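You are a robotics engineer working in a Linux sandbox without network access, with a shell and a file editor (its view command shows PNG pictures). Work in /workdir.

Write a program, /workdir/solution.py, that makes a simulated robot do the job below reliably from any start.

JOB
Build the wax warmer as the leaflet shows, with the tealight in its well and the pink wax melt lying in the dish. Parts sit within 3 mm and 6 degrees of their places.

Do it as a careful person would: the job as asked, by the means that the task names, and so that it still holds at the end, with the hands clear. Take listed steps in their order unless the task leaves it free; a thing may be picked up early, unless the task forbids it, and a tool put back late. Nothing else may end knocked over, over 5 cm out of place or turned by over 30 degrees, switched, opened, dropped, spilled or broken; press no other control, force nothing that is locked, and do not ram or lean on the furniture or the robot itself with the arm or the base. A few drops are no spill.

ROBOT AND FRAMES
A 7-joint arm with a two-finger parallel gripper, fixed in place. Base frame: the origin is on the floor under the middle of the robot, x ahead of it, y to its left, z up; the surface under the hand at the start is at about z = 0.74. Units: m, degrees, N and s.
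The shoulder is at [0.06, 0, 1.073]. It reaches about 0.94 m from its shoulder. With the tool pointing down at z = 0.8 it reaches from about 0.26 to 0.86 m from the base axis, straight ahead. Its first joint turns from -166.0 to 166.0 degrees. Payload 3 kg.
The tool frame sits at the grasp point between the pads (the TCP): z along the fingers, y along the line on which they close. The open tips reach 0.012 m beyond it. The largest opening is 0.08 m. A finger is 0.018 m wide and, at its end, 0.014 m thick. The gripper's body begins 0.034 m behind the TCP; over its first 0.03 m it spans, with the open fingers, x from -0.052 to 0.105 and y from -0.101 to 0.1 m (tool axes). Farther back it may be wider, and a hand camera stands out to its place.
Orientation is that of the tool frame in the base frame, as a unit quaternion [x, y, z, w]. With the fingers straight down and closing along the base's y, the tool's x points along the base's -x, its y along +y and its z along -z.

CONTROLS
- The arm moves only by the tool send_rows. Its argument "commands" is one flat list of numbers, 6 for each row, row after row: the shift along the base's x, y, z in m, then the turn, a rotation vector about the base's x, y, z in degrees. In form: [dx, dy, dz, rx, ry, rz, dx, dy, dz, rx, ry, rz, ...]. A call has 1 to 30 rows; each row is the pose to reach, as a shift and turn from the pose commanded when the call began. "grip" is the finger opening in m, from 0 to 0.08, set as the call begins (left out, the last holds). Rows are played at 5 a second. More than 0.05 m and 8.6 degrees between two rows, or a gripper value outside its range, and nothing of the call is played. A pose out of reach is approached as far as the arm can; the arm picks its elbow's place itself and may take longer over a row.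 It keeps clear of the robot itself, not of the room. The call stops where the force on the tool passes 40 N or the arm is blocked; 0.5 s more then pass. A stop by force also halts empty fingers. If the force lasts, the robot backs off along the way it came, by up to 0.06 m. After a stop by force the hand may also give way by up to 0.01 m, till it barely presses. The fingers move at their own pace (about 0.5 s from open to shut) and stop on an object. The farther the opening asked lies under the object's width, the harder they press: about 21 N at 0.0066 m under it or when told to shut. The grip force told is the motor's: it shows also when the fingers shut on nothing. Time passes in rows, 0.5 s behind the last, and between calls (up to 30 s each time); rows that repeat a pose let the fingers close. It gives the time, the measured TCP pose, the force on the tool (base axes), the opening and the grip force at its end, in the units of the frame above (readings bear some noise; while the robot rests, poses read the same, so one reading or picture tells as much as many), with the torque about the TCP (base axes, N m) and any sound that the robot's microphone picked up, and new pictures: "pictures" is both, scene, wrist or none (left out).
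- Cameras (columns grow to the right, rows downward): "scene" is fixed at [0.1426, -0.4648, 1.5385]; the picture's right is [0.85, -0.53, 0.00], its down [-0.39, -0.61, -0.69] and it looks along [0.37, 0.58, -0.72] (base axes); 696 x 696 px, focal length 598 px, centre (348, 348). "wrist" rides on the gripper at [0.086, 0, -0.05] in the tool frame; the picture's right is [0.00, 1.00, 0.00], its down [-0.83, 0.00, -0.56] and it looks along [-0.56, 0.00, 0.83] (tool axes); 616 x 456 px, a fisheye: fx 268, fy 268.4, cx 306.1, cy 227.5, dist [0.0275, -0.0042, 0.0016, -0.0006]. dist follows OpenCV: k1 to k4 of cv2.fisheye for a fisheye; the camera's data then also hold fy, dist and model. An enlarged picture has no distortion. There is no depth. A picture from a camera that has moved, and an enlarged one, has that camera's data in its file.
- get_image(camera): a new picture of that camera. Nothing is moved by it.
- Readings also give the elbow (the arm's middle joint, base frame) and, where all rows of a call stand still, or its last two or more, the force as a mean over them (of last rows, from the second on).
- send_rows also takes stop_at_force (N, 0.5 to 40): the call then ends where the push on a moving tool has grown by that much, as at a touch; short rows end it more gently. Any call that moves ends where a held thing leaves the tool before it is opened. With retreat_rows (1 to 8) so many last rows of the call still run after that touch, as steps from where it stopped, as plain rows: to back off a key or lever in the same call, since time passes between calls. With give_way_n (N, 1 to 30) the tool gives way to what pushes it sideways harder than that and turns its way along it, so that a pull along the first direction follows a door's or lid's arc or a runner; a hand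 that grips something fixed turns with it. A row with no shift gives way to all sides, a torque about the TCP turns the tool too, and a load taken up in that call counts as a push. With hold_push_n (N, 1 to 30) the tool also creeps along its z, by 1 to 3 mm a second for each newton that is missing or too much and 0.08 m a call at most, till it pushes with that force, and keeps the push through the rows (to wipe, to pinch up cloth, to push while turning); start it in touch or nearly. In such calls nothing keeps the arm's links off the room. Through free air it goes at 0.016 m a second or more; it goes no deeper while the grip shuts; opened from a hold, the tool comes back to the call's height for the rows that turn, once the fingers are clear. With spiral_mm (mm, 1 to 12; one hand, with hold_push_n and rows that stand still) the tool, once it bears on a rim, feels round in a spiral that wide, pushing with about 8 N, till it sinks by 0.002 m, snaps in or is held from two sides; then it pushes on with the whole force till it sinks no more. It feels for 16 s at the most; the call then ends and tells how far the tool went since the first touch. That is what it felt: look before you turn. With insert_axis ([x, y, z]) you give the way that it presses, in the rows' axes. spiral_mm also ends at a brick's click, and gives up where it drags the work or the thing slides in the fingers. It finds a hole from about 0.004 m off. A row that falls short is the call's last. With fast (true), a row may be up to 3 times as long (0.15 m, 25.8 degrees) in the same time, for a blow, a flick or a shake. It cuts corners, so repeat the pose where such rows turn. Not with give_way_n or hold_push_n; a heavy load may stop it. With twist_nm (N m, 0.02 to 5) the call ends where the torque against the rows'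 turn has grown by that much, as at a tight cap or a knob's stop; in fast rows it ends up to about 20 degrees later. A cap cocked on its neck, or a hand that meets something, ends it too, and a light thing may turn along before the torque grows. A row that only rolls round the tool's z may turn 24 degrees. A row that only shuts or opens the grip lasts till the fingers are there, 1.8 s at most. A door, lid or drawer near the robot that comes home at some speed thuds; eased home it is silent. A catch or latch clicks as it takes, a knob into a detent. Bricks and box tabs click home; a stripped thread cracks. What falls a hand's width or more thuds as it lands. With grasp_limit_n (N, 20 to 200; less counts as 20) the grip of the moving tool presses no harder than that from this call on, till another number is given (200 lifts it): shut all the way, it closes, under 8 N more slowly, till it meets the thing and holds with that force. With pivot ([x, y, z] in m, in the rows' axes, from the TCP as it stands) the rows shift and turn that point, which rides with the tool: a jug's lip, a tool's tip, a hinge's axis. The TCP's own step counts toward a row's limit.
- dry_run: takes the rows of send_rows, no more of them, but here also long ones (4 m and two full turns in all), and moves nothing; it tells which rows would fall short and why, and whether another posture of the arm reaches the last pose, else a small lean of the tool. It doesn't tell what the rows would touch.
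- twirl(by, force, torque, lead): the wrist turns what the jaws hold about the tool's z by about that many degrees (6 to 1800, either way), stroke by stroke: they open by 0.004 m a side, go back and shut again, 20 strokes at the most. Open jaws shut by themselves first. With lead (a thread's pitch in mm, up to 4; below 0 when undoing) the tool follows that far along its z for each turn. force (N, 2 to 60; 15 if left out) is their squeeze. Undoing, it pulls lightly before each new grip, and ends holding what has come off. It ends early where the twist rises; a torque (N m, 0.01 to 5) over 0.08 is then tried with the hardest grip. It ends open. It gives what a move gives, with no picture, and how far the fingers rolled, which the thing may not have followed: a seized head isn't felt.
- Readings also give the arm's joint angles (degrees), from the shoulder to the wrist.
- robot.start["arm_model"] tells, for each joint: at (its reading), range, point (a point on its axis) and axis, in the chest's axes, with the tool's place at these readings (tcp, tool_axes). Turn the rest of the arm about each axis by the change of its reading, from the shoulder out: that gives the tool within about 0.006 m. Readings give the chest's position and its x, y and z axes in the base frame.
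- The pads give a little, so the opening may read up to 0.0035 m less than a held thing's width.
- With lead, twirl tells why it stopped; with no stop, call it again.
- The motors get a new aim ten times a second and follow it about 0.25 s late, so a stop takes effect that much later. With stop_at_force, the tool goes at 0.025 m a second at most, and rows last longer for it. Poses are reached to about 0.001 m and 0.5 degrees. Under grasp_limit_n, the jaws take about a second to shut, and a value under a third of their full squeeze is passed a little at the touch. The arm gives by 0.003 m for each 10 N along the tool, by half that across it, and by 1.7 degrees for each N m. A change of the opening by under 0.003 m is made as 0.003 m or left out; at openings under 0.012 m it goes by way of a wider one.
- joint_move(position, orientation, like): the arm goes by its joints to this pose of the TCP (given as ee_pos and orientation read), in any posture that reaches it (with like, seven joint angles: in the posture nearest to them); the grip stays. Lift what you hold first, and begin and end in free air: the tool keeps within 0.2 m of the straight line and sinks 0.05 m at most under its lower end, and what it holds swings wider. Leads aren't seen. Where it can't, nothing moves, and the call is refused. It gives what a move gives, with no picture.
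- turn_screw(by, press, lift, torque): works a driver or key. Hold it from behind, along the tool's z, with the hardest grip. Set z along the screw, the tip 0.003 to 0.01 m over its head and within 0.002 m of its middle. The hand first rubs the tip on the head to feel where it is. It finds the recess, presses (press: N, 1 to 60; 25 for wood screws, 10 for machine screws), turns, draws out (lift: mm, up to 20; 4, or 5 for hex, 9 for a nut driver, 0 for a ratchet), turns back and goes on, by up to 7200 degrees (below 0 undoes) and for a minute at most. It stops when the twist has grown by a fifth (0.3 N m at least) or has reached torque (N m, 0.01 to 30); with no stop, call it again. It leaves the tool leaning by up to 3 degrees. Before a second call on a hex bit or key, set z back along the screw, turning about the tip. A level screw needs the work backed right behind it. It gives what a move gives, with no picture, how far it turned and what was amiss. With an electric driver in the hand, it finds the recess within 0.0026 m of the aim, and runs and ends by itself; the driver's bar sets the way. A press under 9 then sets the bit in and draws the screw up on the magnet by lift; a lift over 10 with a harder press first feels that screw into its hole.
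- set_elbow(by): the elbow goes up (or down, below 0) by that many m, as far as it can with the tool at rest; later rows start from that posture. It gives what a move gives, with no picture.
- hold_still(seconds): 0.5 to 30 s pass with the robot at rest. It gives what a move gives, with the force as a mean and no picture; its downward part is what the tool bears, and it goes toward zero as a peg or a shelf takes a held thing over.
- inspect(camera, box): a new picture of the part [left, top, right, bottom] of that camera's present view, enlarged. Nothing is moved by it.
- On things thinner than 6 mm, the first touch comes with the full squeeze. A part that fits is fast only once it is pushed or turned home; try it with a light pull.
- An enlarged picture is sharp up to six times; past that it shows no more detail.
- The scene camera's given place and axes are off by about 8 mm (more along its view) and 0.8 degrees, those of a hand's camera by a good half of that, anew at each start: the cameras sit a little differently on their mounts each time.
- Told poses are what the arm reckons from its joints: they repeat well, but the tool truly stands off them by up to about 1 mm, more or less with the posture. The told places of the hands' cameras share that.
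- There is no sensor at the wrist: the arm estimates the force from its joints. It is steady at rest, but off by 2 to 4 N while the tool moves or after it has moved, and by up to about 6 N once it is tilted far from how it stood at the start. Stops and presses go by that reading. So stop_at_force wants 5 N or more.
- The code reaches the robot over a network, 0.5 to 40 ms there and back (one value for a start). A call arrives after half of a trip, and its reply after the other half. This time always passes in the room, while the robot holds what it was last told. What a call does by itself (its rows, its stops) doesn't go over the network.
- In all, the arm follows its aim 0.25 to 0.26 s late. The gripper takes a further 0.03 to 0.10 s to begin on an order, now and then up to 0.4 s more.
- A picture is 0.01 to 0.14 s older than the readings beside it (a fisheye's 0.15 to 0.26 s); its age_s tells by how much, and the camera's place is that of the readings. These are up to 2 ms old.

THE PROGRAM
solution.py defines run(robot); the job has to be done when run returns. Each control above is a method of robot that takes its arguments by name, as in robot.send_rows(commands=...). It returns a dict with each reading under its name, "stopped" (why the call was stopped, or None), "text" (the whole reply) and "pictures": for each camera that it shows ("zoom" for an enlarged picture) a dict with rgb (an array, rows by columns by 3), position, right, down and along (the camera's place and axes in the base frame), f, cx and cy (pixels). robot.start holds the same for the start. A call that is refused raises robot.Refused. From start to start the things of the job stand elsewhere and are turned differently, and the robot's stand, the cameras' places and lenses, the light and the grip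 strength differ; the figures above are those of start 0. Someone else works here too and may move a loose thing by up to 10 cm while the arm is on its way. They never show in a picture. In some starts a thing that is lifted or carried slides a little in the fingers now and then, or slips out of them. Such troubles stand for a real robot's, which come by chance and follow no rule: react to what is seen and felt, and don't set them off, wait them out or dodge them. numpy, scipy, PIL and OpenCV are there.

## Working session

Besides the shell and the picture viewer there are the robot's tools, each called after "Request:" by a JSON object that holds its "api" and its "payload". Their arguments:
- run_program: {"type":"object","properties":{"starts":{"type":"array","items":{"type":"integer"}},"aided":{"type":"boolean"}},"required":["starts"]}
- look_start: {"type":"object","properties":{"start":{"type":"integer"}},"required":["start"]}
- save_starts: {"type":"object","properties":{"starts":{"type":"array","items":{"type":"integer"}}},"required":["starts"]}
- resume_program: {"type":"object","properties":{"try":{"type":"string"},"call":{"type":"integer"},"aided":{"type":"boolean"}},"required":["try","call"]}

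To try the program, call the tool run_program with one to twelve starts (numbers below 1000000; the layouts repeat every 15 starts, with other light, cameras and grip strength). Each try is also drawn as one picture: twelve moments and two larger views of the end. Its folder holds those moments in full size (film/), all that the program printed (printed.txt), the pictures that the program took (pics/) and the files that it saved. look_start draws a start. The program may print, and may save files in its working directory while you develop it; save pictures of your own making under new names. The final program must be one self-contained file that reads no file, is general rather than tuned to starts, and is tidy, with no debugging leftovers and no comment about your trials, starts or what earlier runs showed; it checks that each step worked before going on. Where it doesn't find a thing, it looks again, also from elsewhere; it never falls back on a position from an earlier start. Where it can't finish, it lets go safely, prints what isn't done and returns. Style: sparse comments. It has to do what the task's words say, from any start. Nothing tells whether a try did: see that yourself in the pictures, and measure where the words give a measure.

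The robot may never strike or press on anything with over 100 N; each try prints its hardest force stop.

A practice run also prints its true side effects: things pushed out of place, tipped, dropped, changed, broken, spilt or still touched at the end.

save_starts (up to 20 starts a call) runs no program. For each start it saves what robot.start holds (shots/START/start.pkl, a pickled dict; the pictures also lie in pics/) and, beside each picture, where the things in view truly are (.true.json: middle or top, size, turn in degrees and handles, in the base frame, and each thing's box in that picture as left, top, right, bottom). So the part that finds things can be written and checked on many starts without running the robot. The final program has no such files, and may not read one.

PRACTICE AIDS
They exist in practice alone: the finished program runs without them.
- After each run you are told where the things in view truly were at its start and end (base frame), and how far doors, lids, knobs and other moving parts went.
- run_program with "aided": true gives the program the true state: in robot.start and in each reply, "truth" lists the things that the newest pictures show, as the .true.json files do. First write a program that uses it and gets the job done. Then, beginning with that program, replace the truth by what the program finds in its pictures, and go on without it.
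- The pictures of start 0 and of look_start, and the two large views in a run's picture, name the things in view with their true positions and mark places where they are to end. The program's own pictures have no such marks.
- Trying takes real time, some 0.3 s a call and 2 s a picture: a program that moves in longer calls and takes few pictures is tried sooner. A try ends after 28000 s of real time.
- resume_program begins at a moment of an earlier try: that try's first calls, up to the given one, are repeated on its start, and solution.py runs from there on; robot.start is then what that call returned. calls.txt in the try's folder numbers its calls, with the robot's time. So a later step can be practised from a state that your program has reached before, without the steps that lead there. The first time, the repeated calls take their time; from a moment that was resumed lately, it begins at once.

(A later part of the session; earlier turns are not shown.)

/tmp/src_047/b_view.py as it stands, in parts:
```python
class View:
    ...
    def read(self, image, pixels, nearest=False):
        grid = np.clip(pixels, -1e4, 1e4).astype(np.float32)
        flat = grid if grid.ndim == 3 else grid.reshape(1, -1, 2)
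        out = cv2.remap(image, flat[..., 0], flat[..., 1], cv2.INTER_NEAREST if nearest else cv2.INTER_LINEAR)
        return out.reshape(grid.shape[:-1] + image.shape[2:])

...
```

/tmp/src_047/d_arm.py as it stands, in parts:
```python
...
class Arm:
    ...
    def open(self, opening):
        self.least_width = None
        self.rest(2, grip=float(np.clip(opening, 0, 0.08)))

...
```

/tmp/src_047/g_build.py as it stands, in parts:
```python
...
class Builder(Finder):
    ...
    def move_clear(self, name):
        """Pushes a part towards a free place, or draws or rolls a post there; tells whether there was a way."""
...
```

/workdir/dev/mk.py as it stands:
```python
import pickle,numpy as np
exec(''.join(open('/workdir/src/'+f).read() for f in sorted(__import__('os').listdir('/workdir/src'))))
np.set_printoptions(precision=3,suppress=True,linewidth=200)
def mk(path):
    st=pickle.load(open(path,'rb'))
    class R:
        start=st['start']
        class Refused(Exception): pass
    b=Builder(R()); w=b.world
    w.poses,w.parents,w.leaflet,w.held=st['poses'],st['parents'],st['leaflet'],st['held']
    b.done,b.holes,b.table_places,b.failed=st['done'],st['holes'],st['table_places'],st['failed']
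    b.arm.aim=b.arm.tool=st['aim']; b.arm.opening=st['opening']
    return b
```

```bash
cd /workdir && ls && cat dev/mc.py && wc -l src/*.py && cat build.sh
```

```text
a.png
b.png
build.sh
dev
e7.npy
m0.png
m1.png
m2.png
pics
runs
shots
show_truth.py
solution.py
src
start0
# Monte Carlo: lying posts near holder / foot; follow idealised steps until the post stands
import sys
exec(open('/workdir/dev/mk.py').read())
from multiprocessing import Pool
LEAF='-l' in sys.argv
def boxd(P,p,hx,hy):
    q=abs(apply(inv(P),p)[...,:2])-[hx,hy]; return norm(np.maximum(q,0),axis=-1)+np.minimum(q.max(-1),0)
def true_gap(w,T):
    p=apply(T,np.linspace(0.002,POST_H-0.002,18)[:,None]*UP); d=[boxd(w.poses['holder'],p,.07,.0225).min()]
    for n,r in dict(foot=FOOT_R,melt=MELT_R,dish=.036,ring=RING_R).items(): d.append(norm(p[:,:2]-w.poses[n][:2,3],axis=1).min()-r)
    return min(d)-POST_R
def setup(seed):
    rng=np.random.default_rng(seed); b=mk(['/tmp/s63.pkl','/tmp/s60.pkl'][seed%2]); w=b.world; b.failed=[]
    h=w.poses['holder']; w.put('holder',h@turn('z',rng.uniform(-40,40)))
    while True:
        t=rng.uniform(0,1); m=place_of(h)*(1-t)+place_of(w.poses['foot'])*t+rng.normal(0,.06,3); m[2]=TABLE+POST_R
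        yaw=rng.uniform(0,360)
        if LEAF: m=apply(w.leaflet,[rng.uniform(-.18,.18),-rng.uniform(.004,.09),POST_R]); yaw=yaw_of(w.leaflet)+rng.normal(0,25)+180*rng.integers(2)
        T=upright(m,yaw)@turn('y',90)@shift(z=-POST_H/2); g=min(true_gap(w,T),-apply(inv(w.leaflet)@T,[UP*0,UP*POST_H])[:,1].max()-.0035)
        if g>0.0005 and (g<.004 or LEAF or rng.random()<.15): break
    w.poses['post2']=T
    return b
def one(seed):
    b=setup(seed); w=b.world; steps=[]
    def mv(tag,lead):
        def f(name,tool,stroke):
            T=w.poses[name]; m=middle_of(name,T); off=np.cross(unit(stroke),place_of(tool)-m)[2]
            R=pose(m)@turn('z',-np.sign(off)*min(60,norm(stroke)/.05*57))@pose(-m) if tag=='push' and abs(off)>.02 else np.eye(4)
            if tag=='drag' and abs(unit(stroke)@T[:3,2])<.5: steps.append('roll'); w.poses[name]=pose(stroke/2)@T; return
            steps.append(tag); w.poses[name]=pose((stroke-unit(stroke)*lead)*(1 if R[0,0]==1 else .35))@R@T
        return f
    b.push,b.drag=mv('push',.008),mv('drag',0)
    for _ in range(16):
        T=w.poses['post2']
        try:
            p=b.plan('post2'); tools,c=b.standings('post2',inv(p)@T); w.poses['post2']=T=tools[c.argmin()]@inv(p)@T
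            if lean_of(T)<10: return '+'.join(steps+['stand']),seed
            steps.append('lay')
        except Hemmed:
            try: b.move_clear('post2')
            except Trouble: return '+'.join(steps+['STUCK']),seed
    return '+'.join(steps+['LONG']),seed
if __name__=='__main__':
    with Pool(2) as P: R=P.map(one,range(int(sys.argv[1])),1)
    from collections import Counter
    print(Counter(r[0] for r in R)); print([r for r in R if 'stand' not in r[0]])
   186 src/a_geometry.py
   327 src/b_view.py
   346 src/c_search.py
   313 src/d_arm.py
    70 src/e_eyes.py
   429 src/f_job.py
   541 src/g_build.py
  2212 total
#!/bin/bash
# ./build.sh final | ./build.sh ["part part ..." [seed]]
cd /workdir; cat src/*.py > solution.py
if [ "$1" != final ]; then sed "s/^#DROPS/_DROPS='$1'.split(); _SEED=${2:-0}/" dev/tail.py >> solution.py; python3 - <<'P'
s=open('solution.py').read()
open('solution.py','a').write('\n_SOURCE=%r\n'%s)
P
fi
python3 -c "import ast;ast.parse(open('solution.py').read())" && wc -l solution.py
```

```bash
cd /workdir && python3 - <<'P'
s=open('dev/mc.py').read()
s=s.replace("""            try: b.move_clear('post2')
            except Trouble: return '+'.join(steps+['STUCK']),seed
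""","""            if not b.move_clear('post2'): return '+'.join(steps+['STUCK']),seed
""")
open('dev/mc.py','w').write(s)
P
ls /tmp/s63.pkl /tmp/s60.pkl; (time timeout 550 python3 dev/mc.py 120) 2>&1 | tail -8
```

```text
/tmp/s60.pkl
/tmp/s63.pkl
Counter({'stand': 58, 'lay+stand': 40, 'push+lay+stand': 7, 'push+stand': 6, 'drag+stand': 3, 'drag+lay+stand': 3, 'roll+drag+lay+stand': 1, 'roll+lay+stand': 1, 'drag+roll+push+lay+stand': 1})
[]

real	1m38.136s
user	3m12.197s
sys	0m0.819s
```

```bash
cd /workdir && cat src/g_build.py
```

```text
def grip_pose(name, tilt, side=1, deep=True):
    """The tool's pose in the frame of the part that it holds."""
    if name == 'ring':
        return shift(0, side * (RING_R + RING_BORE) / 2, tip_depth(tilt) + (-0.007 if deep else 0.0012)) @ tilted(tilt)
    if name == 'dish':
        return shift(0, side * 0.0393, DISH_H - 0.001) @ turn('x', -side * DISH_FLARE) @ tilted(tilt)
    tips = {'tealight': WELL_DEPTH + 0.002, 'post': 0.05, 'melt': 0.009}[kind(name)]
    return shift(z=tips + tip_depth(tilt)) @ tilted(tilt)


def across_post(T, along=0.06, tilt=20, way=180):
    """The tool's pose for taking a post that lies at T."""
    at = apply(T, UP * along) + UP * (tip_depth(tilt) - POST_R + 0.0017)
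    return upright(at, azimuth(T[:3, 2]) + way) @ tilted(tilt)


def by_faces(T, around, way):
    """The tool's pose for pinching a ring that stands on its edge, this far around from its top."""
    standing = upright(middle_of('ring', T), azimuth(T[:3, 2]) + 90) @ turn('x', lean_of(T) - 90)
    return standing @ turn('y', around) @ shift(z=RING_R - 0.005) @ turn('z', way) @ DOWN


def poking(tilts, rolls):
    """Tool poses in which the shut fingertips stand on the origin."""
    tools = [turn('x', roll) @ tilted(tilt) for tilt, roll in itertools.product(tilts, rolls)]
    tips = box((-0.009, 0.009), (-0.014, 0.014), (0, FINGER_TIP))
    return np.concatenate([spun(np.arange(0, 360, 15)) @ shift(z=-apply(T, tips)[:, 2].min()) @ T for T in tools])


PUSHING, DRAGGING = poking((0, 15, 28, -25, -40), (0, -25, 25)), poking((0, 10), [0])
DRAG_LAG = 0.0018


def askew(grip):
    """Whether a part is held too far across the fingers to be set in."""
    return lean_of(DOWN @ grip) > 43


class Builder(Finder):
    """Takes the parts one by one and sets them in."""

    def __init__(self, robot):
        super().__init__(robot)
        self.refused = robot.Refused
        self.table_places = np.array([np.r_[self.middle[:2], TABLE]])
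        self.failed = []
        self.lost = set()
        self.in_the_way = []

    def seats(self, name):
        """The free places for a part, by the number of their hole; the one to fill first comes first."""
        support = self.world.poses[PARTS[kind(name)].support]
        if kind(name) == 'post':
            places = apply(support, hole_places(FOOT_H - HOLE_DEPTH))
            free = sorted(set(range(3)) - set(self.holes.values()), key=lambda i: -norm(places[i, :2]))
            return {i: upright(places[i]) for i in free}
        height = {'tealight': FOOT_H - WELL_DEPTH, 'ring': FOOT_H - HOLE_DEPTH + POST_SHOULDER,
                  'dish': RING_H - DISH_SEAT, 'melt': DISH_FLOOR}[name]
        middle = place_of(support)
        if name == 'melt':
            middle = middle + np.clip(place_of(self.world.poses['ring']) - middle, -0.0015, 0.0015) * [0.5, 0.5, 0]
        return {None: upright(middle + UP * height, yaw_of(support))}

    def seat(self, name):
        return next(iter(self.seats(name).values()))

    def spins(self, T, grip):
        """Tool poses that hold a round part at T, the first one facing as the tool now does."""
        now = azimuth(self.arm.aim[:3, 1]) - azimuth((T @ inv(grip))[:3, 1])
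        return T @ spun(now + np.arange(0, 360, 10.0)) @ inv(grip)

    def shunned(self, tools):
        """A handicap for poses like those in which something has already gone wrong."""
        return sum(1.5 * ((turn_size(tools, T) < 25) & (norm(place_of(tools) - place_of(T), axis=1) < 0.03))
                   for T in self.failed)

    def release(self, name):
        return 0.08 if self.arm.opening > 0.056 else max(PARTS[kind(name)].release, self.arm.opening + 0.004)

    def free_places(self, name):
        """The roomiest places on the part of the table where things were seen to stand."""
        room = np.minimum(self.world.clearance(self.table_places, name), 0.13)
        room -= 0.1 * abs(norm(self.table_places[:, :2], axis=1) - 0.58)
        return self.table_places[np.argsort(-room)[:6]]

    def standings(self, name, grip):
        """Tool poses that put a part on a free place, as nearly upright as can be, and their costs."""
        holds = self.spins(np.eye(4), grip)[::2]
        if askew(grip):
            level = min(range(-70, 30), key=lambda t: abs((tilted(t) @ grip)[2, 2]))
            tilts = (-70, -60, -55, -50, -40, 15, 25) if name in ('tealight', 'dish', 'melt') else [level]
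            rolled = [turn('x', roll) @ DOWN for roll in (-45, -30, 30, 45)]
            for tool in rolled if name == 'ring' else map(tilted, tilts):
                T = pose(-middle_of(name, tool @ grip)) @ tool
                holds = np.concatenate([holds, spun(np.arange(0, 360, 30)) @ shift(z=-bottom_of(name, T @ grip)) @ T])
        if name == 'ring':
            holds = np.array([at_height(T, max(T[2, 3], FINGER_TIP + 0.003)) for T in holds])
        places = self.free_places(name)
        tools = np.concatenate([pose(p) @ holds for p in places])
        handicap = np.arange(len(places))[:, None] * 0.1 + [lean_of(T @ grip) / 2 for T in holds]
        cost = self.cost(tools, self.release(name), [name, 'table'], HOVER)
        if kind(name) == 'post' and askew(grip):
            # A post that cannot be stood up yet is laid so that the next grip can do it.
            next_grips = np.array([across_post(T) for T in holds @ grip])
            next_cost = self.cost(np.concatenate([pose(p) @ next_grips for p in places]), 0.02, [name, 'table'], HOVER)
            cost += np.where((tools @ grip)[:, 2, 2] < 0.9, np.minimum(next_cost, 12), 0)
        return tools, cost + self.shunned(tools) + handicap.ravel()

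    def placings(self, name, grip):
        """Tool poses that set a part in, or down if it cannot go in yet, and their costs."""
        if askew(grip) or name in self.in_the_way:
            return self.standings(name, grip)
        part, seat = PARTS[kind(name)], self.seat(name)
        tools = seat @ spun([0, 120, 240]) @ inv(grip) if name == 'ring' else self.spins(seat, grip)
        touching = ['foot'] if kind(name) in ('tealight', 'post') else self.done
        return tools, self.cost(tools, part.release, touching + [name], part.depth + 0.04) + self.shunned(tools)

    def grips(self, name):
        """Ways to take a part as it lies: a handicap, and tool poses that all hold it alike."""
        T = self.world.poses[name]
        if toppled(name, T):
            alongs, tilts = (0.06, 0.07, 0.05, 0.042, 0.025, 0.008), (20, 10, 0, -25, -38, -45)
            for along, tilt, way in itertools.product(alongs, tilts, (180, 0)):
                yield abs(along - 0.06) * 40 + abs(tilt - 20) / 60, across_post(T, along, tilt, way)[None]
            return
        if propped(name, T):
            for around, way in itertools.product(range(-45, 46, 15), (0, 180)):
                yield abs(around) / 30, by_faces(T, around, way)[None]
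            return
        if tipped(name, T):
            middle = middle_of(name, T)
            yaws = np.arange(0, 360, 10) if lean_of(T) > 165 else [azimuth(T[:3, 2])]
            heights = [0.013] if name == 'dish' else [0.002, 0.008]
            for tips, tilt, way in itertools.product(heights, (27, 22, 15, 0, -20, -38), (180, 0)):
                above = max(0.002, bottom_of(name, T) + tips + tip_depth(tilt) - middle[2])
                reach = tilted(tilt) @ shift(z=-above / np.cos(np.radians(tilt)))
                yield tips * 500, pose(middle) @ spun(np.add(yaws, way)) @ reach
            return
        sides = (1, -1) if name in ('ring', 'dish') else (1,)
        depths = (True, False) if name == 'ring' else (True,)
        for deep, tilt, side in itertools.product(depths, (0, 10, -10, 19, -20, -30, -38), sides):
            picks = self.spins(T, inv(grip_pose(name, tilt, side, deep)))
            if name == 'ring' and deep:
                picks = picks[~self.over_rails(picks)]
            if len(picks):
                yield abs(tilt) / 12 + 3 * (not deep), picks

    def over_rails(self, tools):
        """Whether fingers that reach below the ring would meet its rest."""
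        poses = self.world.poses
        if 'rest' not in poses:
            return np.full(len(tools), abs(poses['ring'][2, 3] - TABLE - REST_H) < 0.004)
        reach = PARTS['ring'].opening / 2 + 0.016
        fingers = np.vstack([box((-0.011, 0.011), (side * 0.012, side * reach), (0.004, 0.012), 0.004)
                             for side in (-1, 1)])
        tools = inv(poses['rest']) @ tools
        p = fingers @ tools[:, :3, :3].swapaxes(1, 2) + tools[:, None, :3, 3]
        return np.any((abs(p[..., 0]) < REST_L / 2 + 0.003) & (abs(abs(p[..., 1]) - RAIL_OFFSET) < RAIL_W / 2 + 0.003)
                      & (p[..., 2] < REST_H + 0.001), axis=1)

    def plan(self, name):
        """The best pose to take a part in, with a view to setting it in afterwards."""
        arm, T = self.arm, self.world.poses[name]
        part = part_of(name, T)
        touching = [name, 'table', self.world.parents.get(name)] + ['rest'] * (name == 'ring')
        tips = np.vstack(finger_blocks(part.opening))
        best = np.inf, None
        for handicap, picks in self.grips(name):
            if handicap >= best[0]:
                continue
            cost = handicap + self.cost(picks, part.opening, touching, HOVER) + self.shunned(picks)
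            cost += np.minimum(turn_size(picks, arm.aim) / 20, 0.4)
            cost[(picks[:, 2, :3] @ tips.T).min(1) + picks[:, 2, 3] < TABLE] = np.inf
            places = None
            for i in np.argsort(cost):
                if cost[i] >= best[0]:
                    break
                if places is None or name == 'ring':
                    places, costs = self.placings(name, inv(picks[i]) @ T)
                total = cost[i] + np.min(costs + abs(arm.posture(places)[3] - arm.posture(picks[i])[3]) / 150)
                best = min(best, (total, picks[i]), key=lambda option: option[0])
        if best[1] is None:
            raise Hemmed(f'the {kind(name)} cannot be reached')
        return best[1]

    def approach(self, name):
        """Brings the open fingers just over a part, looking on the way whether it is still there."""
        arm, world = self.arm, self.world
        unclear = None
        for _ in range(8):
            thing = world.parents.get(name, name)
            self.travel(shift(z=HOVER) @ self.plan(name))
            if not self.measure(thing) and (unclear is None or gap(unclear, world.poses[name]) > 0.002):
                self.find(thing)
                unclear = world.poses[name]
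                continue
            pick, T = self.plan(name), world.poses[name]
            if gap(shift(z=HOVER) @ pick, arm.aim) > 0.02 or turn_size(pick, arm.aim) > 5:
                continue
            above = top_of(name, T) + 0.008 + world.hang(pick, arm.opening)
            arm.move(at_height(pick, above))
            seen = self.measure(thing)
            if gap(world.poses[name], T) < 0.004 and (seen or unclear is not None and gap(unclear, T) < 0.002):
                pick = pose((middle_of(name, world.poses[name]) - middle_of(name, T)) * [1, 1, 0]) @ pick
                arm.move(at_height(pick, above))
                return pick
            unclear = None if seen else T
        raise Trouble(f'the {kind(name)} would not stay in one place')

    def pick(self, name):
        arm, world = self.arm, self.world
        part = part_of(name, world.poses[name])
        arm.open(part.opening)
        pick = self.approach(name)
        if arm.feel(pick) > 0.002:
            raise Missed(f'the fingers met something on the way to the {kind(name)}', pick)
        arm.shut(part.squeeze)
        if not part.widths[0] < arm.opening < part.widths[1]:
            raise Missed(f'the fingers did not close on the {kind(name)}', pick)
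        self.grip, self.unsure = inv(pick) @ world.poses[name], False
        world.held = name, self.grip
        world.forget(name)
        arm.least_width = part.widths[0] * 0.7
        arm.rise(0.025, 0.04)

    def best_placing(self, name, loyalty):
        tools, cost = self.placings(name, self.world.held[1])
        if np.isinf(cost.min()):
            raise Trouble(f'the place for the {kind(name)} cannot be reached')
        turning = abs(self.arm.posture(tools)[3] - self.arm.roll) / 150
        return tools[np.argmin(cost + turning + np.minimum(turn_size(tools, self.arm.aim) / 20, 1) * loyalty)]

    def line_up(self, name):
        """Brings the load just over its place, measuring both on the way; gives the pose to lower it to."""
        arm, part = self.arm, PARTS[kind(name)]
        high, low = shift(z=part.depth + 0.03), shift(z=part.depth + 0.008)
        goal, trusted = self.best_placing(name, 0), False
        for _ in range(6):
            if askew(self.world.held[1]):
                break
            if self.unsure:
                self.touch_down()
                goal = self.best_placing(name, 0)
            self.travel(high @ goal)
            if not self.measure(part.support) and not trusted:
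                self.find(part.support)
                trusted = True
            if not self.measure_load():
                raise Missed(f'it is not clear how the {kind(name)} lies in the fingers', goal)
            goal = self.best_placing(name, 2)
            if gap(high @ goal, arm.aim) > 0.02 or turn_size(goal, arm.aim) > 8 or self.unsure:
                continue
            arm.move(high @ goal, 0.05)
            if arm.feel(low @ goal) > 0.003:
                continue
            arm.rest()
            self.measure(part.support)
            self.measure_load()
            if kind(name) == 'post':
                self.measure_post_end(self.seat(name))
            goal = self.best_placing(name, 100)
            if gap(low @ goal, arm.aim) < 0.004 and not self.unsure:
                return goal
        raise Missed(f'the {kind(name)} could not be lined up', goal)

    def lower(self, name, goal):
        """Sets the load in. It creeps through the mouth of its place, since at speed the arm strays sideways."""
        arm, part = self.arm, PARTS[kind(name)]

        def short():
            return arm.tool[2, 3] - goal[2, 3]
        arm.move(shift(z=part.depth + 0.004) @ goal, 0.05)
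        if part.support == 'foot':
            arm.feel(shift(z=part.depth - 0.005) @ goal, speed=0.003)
        if short() < part.depth - 0.002 or part.support != 'foot':
            arm.feel(shift(z=0.001 if name == 'melt' else -0.003) @ goal, speed=0.012)
        if short() > min(0.004, part.depth / 2):
            if kind(name) == 'post':
                arm.feel(shift(z=-0.003) @ goal, 12, 0.006)
            elif part.support == 'foot':
                arm.rest(3, hold_push_n=8, spiral_mm=3, insert_axis=[0, 0, -1])
        if short() > min(0.006, part.depth * 0.7):
            self.unsure = kind(name) == 'post' and abs(short() - part.depth) > 0.0015
            raise Missed(f'the {kind(name)} did not go in', goal)
        if name == 'ring' and self.measure_load() and lean_of(arm.tool @ self.world.held[1]) > 3:
            raise Missed('the ring hangs on a pin', goal)

    def let_go(self):
        arm, world = self.arm, self.world
        name, grip = world.held
        T = arm.tool @ grip
        arm.open(self.release(name))
        world.held = None
        world.put(name, T)
        arm.move(at_height(arm.aim, top_of(name, T) + 0.045), 0.08)

    def touch_down(self):
        """Lowers the load onto a free place of the table; the touch also tells a post's slide from a swing."""
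        arm, world = self.arm, self.world
        name = world.held[0]

        def place(near=None):
            tools, cost = self.standings(name, world.held[1])
            if np.isinf(cost.min()):
                raise Trouble(f'there is no place to put the {kind(name)} down')
            if near is not None:
                cost += turn_size(tools, near) / 5 + norm(place_of(tools) - place_of(near), axis=1) * 100
            return tools[cost.argmin()]
        goal = place()
        for _ in range(3):
            self.travel(shift(z=0.04) @ goal)
            standing = kind(name) == 'post' and lean_of(goal @ world.held[1]) < 10
            if standing and self.measure_load():
                goal = place(goal)
                self.travel(shift(z=0.03) @ goal)
            arm.feel(shift(z=0.025 if self.unsure else 0.005) @ goal)
            touched = arm.feel(shift(z=-0.025 if self.unsure else -0.006) @ goal, speed=0.008) > 0.001
            if standing and touched:
                self.note_touch(TABLE)
            if not standing or lean_of(arm.tool @ world.held[1]) < 3.5:
                return
            goal = place(goal)

    def put_down(self):
        name = self.world.held[0]
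        self.touch_down()
        self.let_go()
        self.lost.add(name)
        self.in_the_way = [other for other in self.in_the_way if other != name]

    def ways_out(self, name):
        """Shifts of a part that run into nothing, each with a cost that is low if it ends free to be taken."""
        world, T = self.world, self.world.poses[name]
        body, free = body_of(name, T), self.free_places(name)
        picks = np.concatenate([tools[::3] for _, tools in self.grips(name)])
        least = min(world.clearance(body, name).min(), 0.002) - 0.002
        for angle, length in itertools.product(range(0, 360, 90 if toppled(name, T) else 45), (0.018, 0.04, 0.07, 0.1)):
            way = heading(azimuth(T[:3, 2]) + angle) * length
            if world.clearance(body + np.linspace(0.15, 1, 7)[:, None, None] * way, name).min() >= least:
                tools = pose(way) @ picks
                room = world.room(tools, part_of(name, T).opening, [name, 'table'])
                room = np.max(room, initial=-0.05, where=np.isfinite(self.arm.strain(tools)))
                cramped = 10 * (room < 0.003) + 400 * max(0.015 - room, 0)
                yield way, cramped + 50 * norm((free - middle_of(name, T) - way)[:, :2], axis=1).min()

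    def move_clear(self, name):
        """Pushes a part towards a free place, or draws or rolls a post there; tells whether there was a way."""
        T = self.world.poses[name]
        middle, bottom = middle_of(name, T), max(bottom_of(name, T), TABLE)
        body, moves = body_of(name, T) - middle, []
        for (way, cost), aside in itertools.product(self.ways_out(name), (0, -0.008, 0.008, -0.032, 0.032)):
            ahead, side = unit(way), np.cross(UP, unit(way))
            if abs(aside) <= (body @ side).max() + 0.003 and bottom < TABLE + 0.03:
                start = np.r_[(middle + ahead * ((body @ ahead).min() - 0.02) + side * aside)[:2], bottom + 0.003]
                moves.append((cost + 200 * abs(aside), self.push, start, way + ahead * 0.008, PUSHING))
            if toppled(name, T) and lean_of(T) > 80:
                start = middle + T[:3, 2] * aside + UP * POST_R
                extra, stroke = (3, way) if abs(ahead @ T[:3, 2]) > 0.5 else (7, ahead * 0.016)
                moves.append((cost + extra + 50 * abs(aside), self.drag, start, stroke, DRAGGING))
        best, chosen = np.inf, None
        for handicap, act, start, stroke, pokes in sorted(moves, key=lambda move: move[0]):
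            if handicap < best:
                tools = pose(start) @ pokes
                cost = handicap + self.shunned(tools) + angle_between(tools[:, :3, 2], -UP) / 40
                for part in (0, 0.5, 1):
                    left = cost < best
                    cost[left] += self.cost(pose(stroke * part) @ tools[left], 0, [name, 'table'], HOVER) / 3
                if cost.min() < best:
                    best, chosen = cost.min(), (act, tools[cost.argmin()], stroke)
        if chosen is None:
            return False
        act, tool, stroke = chosen
        self.failed.append(tool)
        act(name, tool, stroke)
        return True

    def push(self, name, tool, stroke):
        arm, world = self.arm, self.world
        arm.shut()
        self.travel(shift(z=HOVER) @ tool)
        if arm.feel(tool) < 0.002:
            arm.feel(pose(stroke) @ tool)
            world.put(name, pose(place_of(arm.aim) - place_of(tool) - unit(stroke) * 0.008) @ world.poses[name])
            arm.move(pose(-unit(stroke) * 0.004) @ arm.aim)

    def drag(self, name, tool, stroke):
        """Draws a part along with the shut fingertips resting on it."""
        arm, world = self.arm, self.world
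        arm.shut()
        self.travel(shift(z=0.03) @ tool)
        arm.feel(shift(z=0.003) @ tool)
        arm.feel(shift(z=-0.004) @ tool, 5, 0.003)
        arm.follow(arm.line(arm.aim, pose(stroke) @ arm.aim), 0.005, hold_push_n=5)
        arm.rise(0.04, 0.05)
        world.put(name, pose(stroke) @ world.poses[name])

    def centre_melt(self):
        T = self.world.poses['melt']
        tools = pose(place_of(T) + UP * (MELT_H + FINGER_TIP)) @ spun(np.arange(0, 360, 15)) @ DOWN
        cost = self.cost(tools, 0, self.done + ['melt'], HOVER) + turn_size(tools, self.arm.aim) / 150
        way = (place_of(self.seat('melt')) - place_of(T)) * [1, 1, 0]
        self.drag('melt', tools[cost.argmin()], way + unit(way) * DRAG_LAG)
        self.arm.open(PARTS['melt'].release)

    def sits_right(self, name):
        """Whether a part is known to be in one of its places; if so it counts as set in."""
        T = self.world.poses[name]
        aside, lean = 0.0019 if name == 'melt' else 0.0024, 2.5 if name == 'ring' else 4
        for hole, seat in self.seats(name).items():
            off = middle_of(name, T) - middle_of(name, seat)
            if norm(off[:2]) < aside and -0.004 < off[2] < 0.0025 and lean_of(T) < lean:
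                self.world.attach(name, seat, 'foot')
                self.done.append(name)
                if hole is not None:
                    self.holes[name] = hole
                return True
        return False

    def confirm(self, name):
        """Looks whether a part that was let go is in its place, from two more sides if in doubt."""
        part = PARTS[kind(name)]
        self.measure(part.support)
        seat = self.seat(name)
        view = self.eyes.close_up(body_of(name, seat))
        model = {'post': lambda eye: post_edges(eye, HOLE_DEPTH), 'tealight': wax_edges,
                 'ring': plain_ring_edges}.get(kind(name), part.edges)
        free = [0.003, 0.003, 0.003, 3, 3, 0.01]
        spread = {'post': [0.0005, 0.0005, 0.004, 1, 1, 0.01], 'ring': free, 'dish': free}.get(kind(name), LEVEL)
        fit = Fit(view, model, seat, spread, 0.004, tolerance=part.tolerance)
        if fit.good(0.6) and fit.evenness > 0.6 and (name != 'tealight' or wick_shows([view], fit.T) > 0):
            self.world.put(name, fit.T)
            if self.sits_right(name):
                return
        self.find(name)
        self.measure(part.support)
        if not self.sits_right(name):
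            raise Trouble(f'the {kind(name)} does not sit right')

    def install(self, name):
        """Takes a part one step on: into its place, or onto the table if it is in the way or held askew."""
        world = self.world
        if not world.held:
            if name in self.lost or name not in world.poses:
                self.find(name)
                self.lost.discard(name)
            if name not in self.in_the_way and self.sits_right(name):
                return
            if name == 'melt' and lean_of(world.poses[name]) < 30 and gap(world.poses[name], self.seat(name)) < 0.022:
                self.centre_melt()
            else:
                self.pick(name)
        if world.held:
            if name in self.in_the_way or askew(world.held[1]):
                return self.put_down()
            self.lower(name, self.line_up(name))
            self.let_go()
        if name == 'melt':
            self.confirm(self.done.pop())
        self.confirm(name)

    def make_room(self, name):
        """Frees a part by moving it or, if the warmer hems it in, by taking the top part or nearest post off again."""
        world = self.world
        middle = middle_of(name, world.poses[name])
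        apart = norm((middle - place_of(world.poses['foot']))[:2]) if self.holes else np.inf
        if apart > FOOT_R + 0.015 and self.move_clear(name) or apart > 2 * FOOT_R:
            return
        if 'ring' in self.done:
            other = self.done[-1]
            del world.parents[other]
        else:
            other = min(self.holes, key=lambda post: norm(place_of(world.poses[post]) - middle))
            del self.holes[other]
        self.in_the_way = [other] + (self.in_the_way or [name])
        self.done.remove(other)

    def recover(self, name, trouble):
        """Gets the hand clear after a step went wrong, and marks what has to be looked for again."""
        arm, world = self.arm, self.world
        if isinstance(trouble, Missed):
            self.failed.append(trouble.tool)
        if arm.least_width:
            with suppress(Dropped):
                return arm.rise(0.04, 0.05)
        if world.held:
            world.put(name, world.fallen(name, middle_of(name, arm.tool @ world.held[1])))
            world.held = None
        self.lost.add(name)
        if isinstance(trouble, Hemmed):
            self.make_room(name)
        else:
            arm.open(self.release(name))
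        arm.rise(0.04, 0.05)

    @property
    def to_do(self):
        return [name for name in ORDER if name not in self.done]

    def build(self):
        self.take_stock(self.calibrate(), ['holder', 'tealight', 'ring', 'dish', 'melt'])
        places = [np.r_[T[:2, 3], TABLE] for name, T in self.world.poses.items() if kind(name) != 'post']
        self.table_places = np.mean(list(itertools.combinations_with_replacement(places, 3)), axis=1)
        tries, last = dict.fromkeys(ORDER, 0), None
        while self.to_do:
            name = (self.in_the_way + self.to_do)[0]
            tries[name] += 1
            if tries[name] > 20:
                raise last or Trouble(f'the {kind(name)} could not be turned upright')
            try:
                if self.world.held and tries[name] % 4 == 0:
                    self.put_down()
                else:
                    self.install(name)
            except (Trouble, self.refused) as trouble:
                last = trouble
                with suppress(Trouble, self.refused):
                    self.recover(name, trouble)

    def withdraw(self):
        """Sets down what is still held and takes the hand clear."""
        arm = self.arm
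        with suppress(Trouble, self.refused):
            if self.world.held and arm.least_width:
                arm.rise(0.04, 0.05)
                self.put_down()
        with suppress(Trouble, self.refused):
            if arm.least_width:
                arm.feel(at_height(arm.aim, TABLE))
                self.let_go()
            arm.rise(0.08)


def run(robot):
    builder = Builder(robot)
    try:
        builder.build()
    except Exception as trouble:
        print(f'Stopped: {trouble}. Not set in: {", ".join(builder.to_do)}.')
    builder.withdraw()
```

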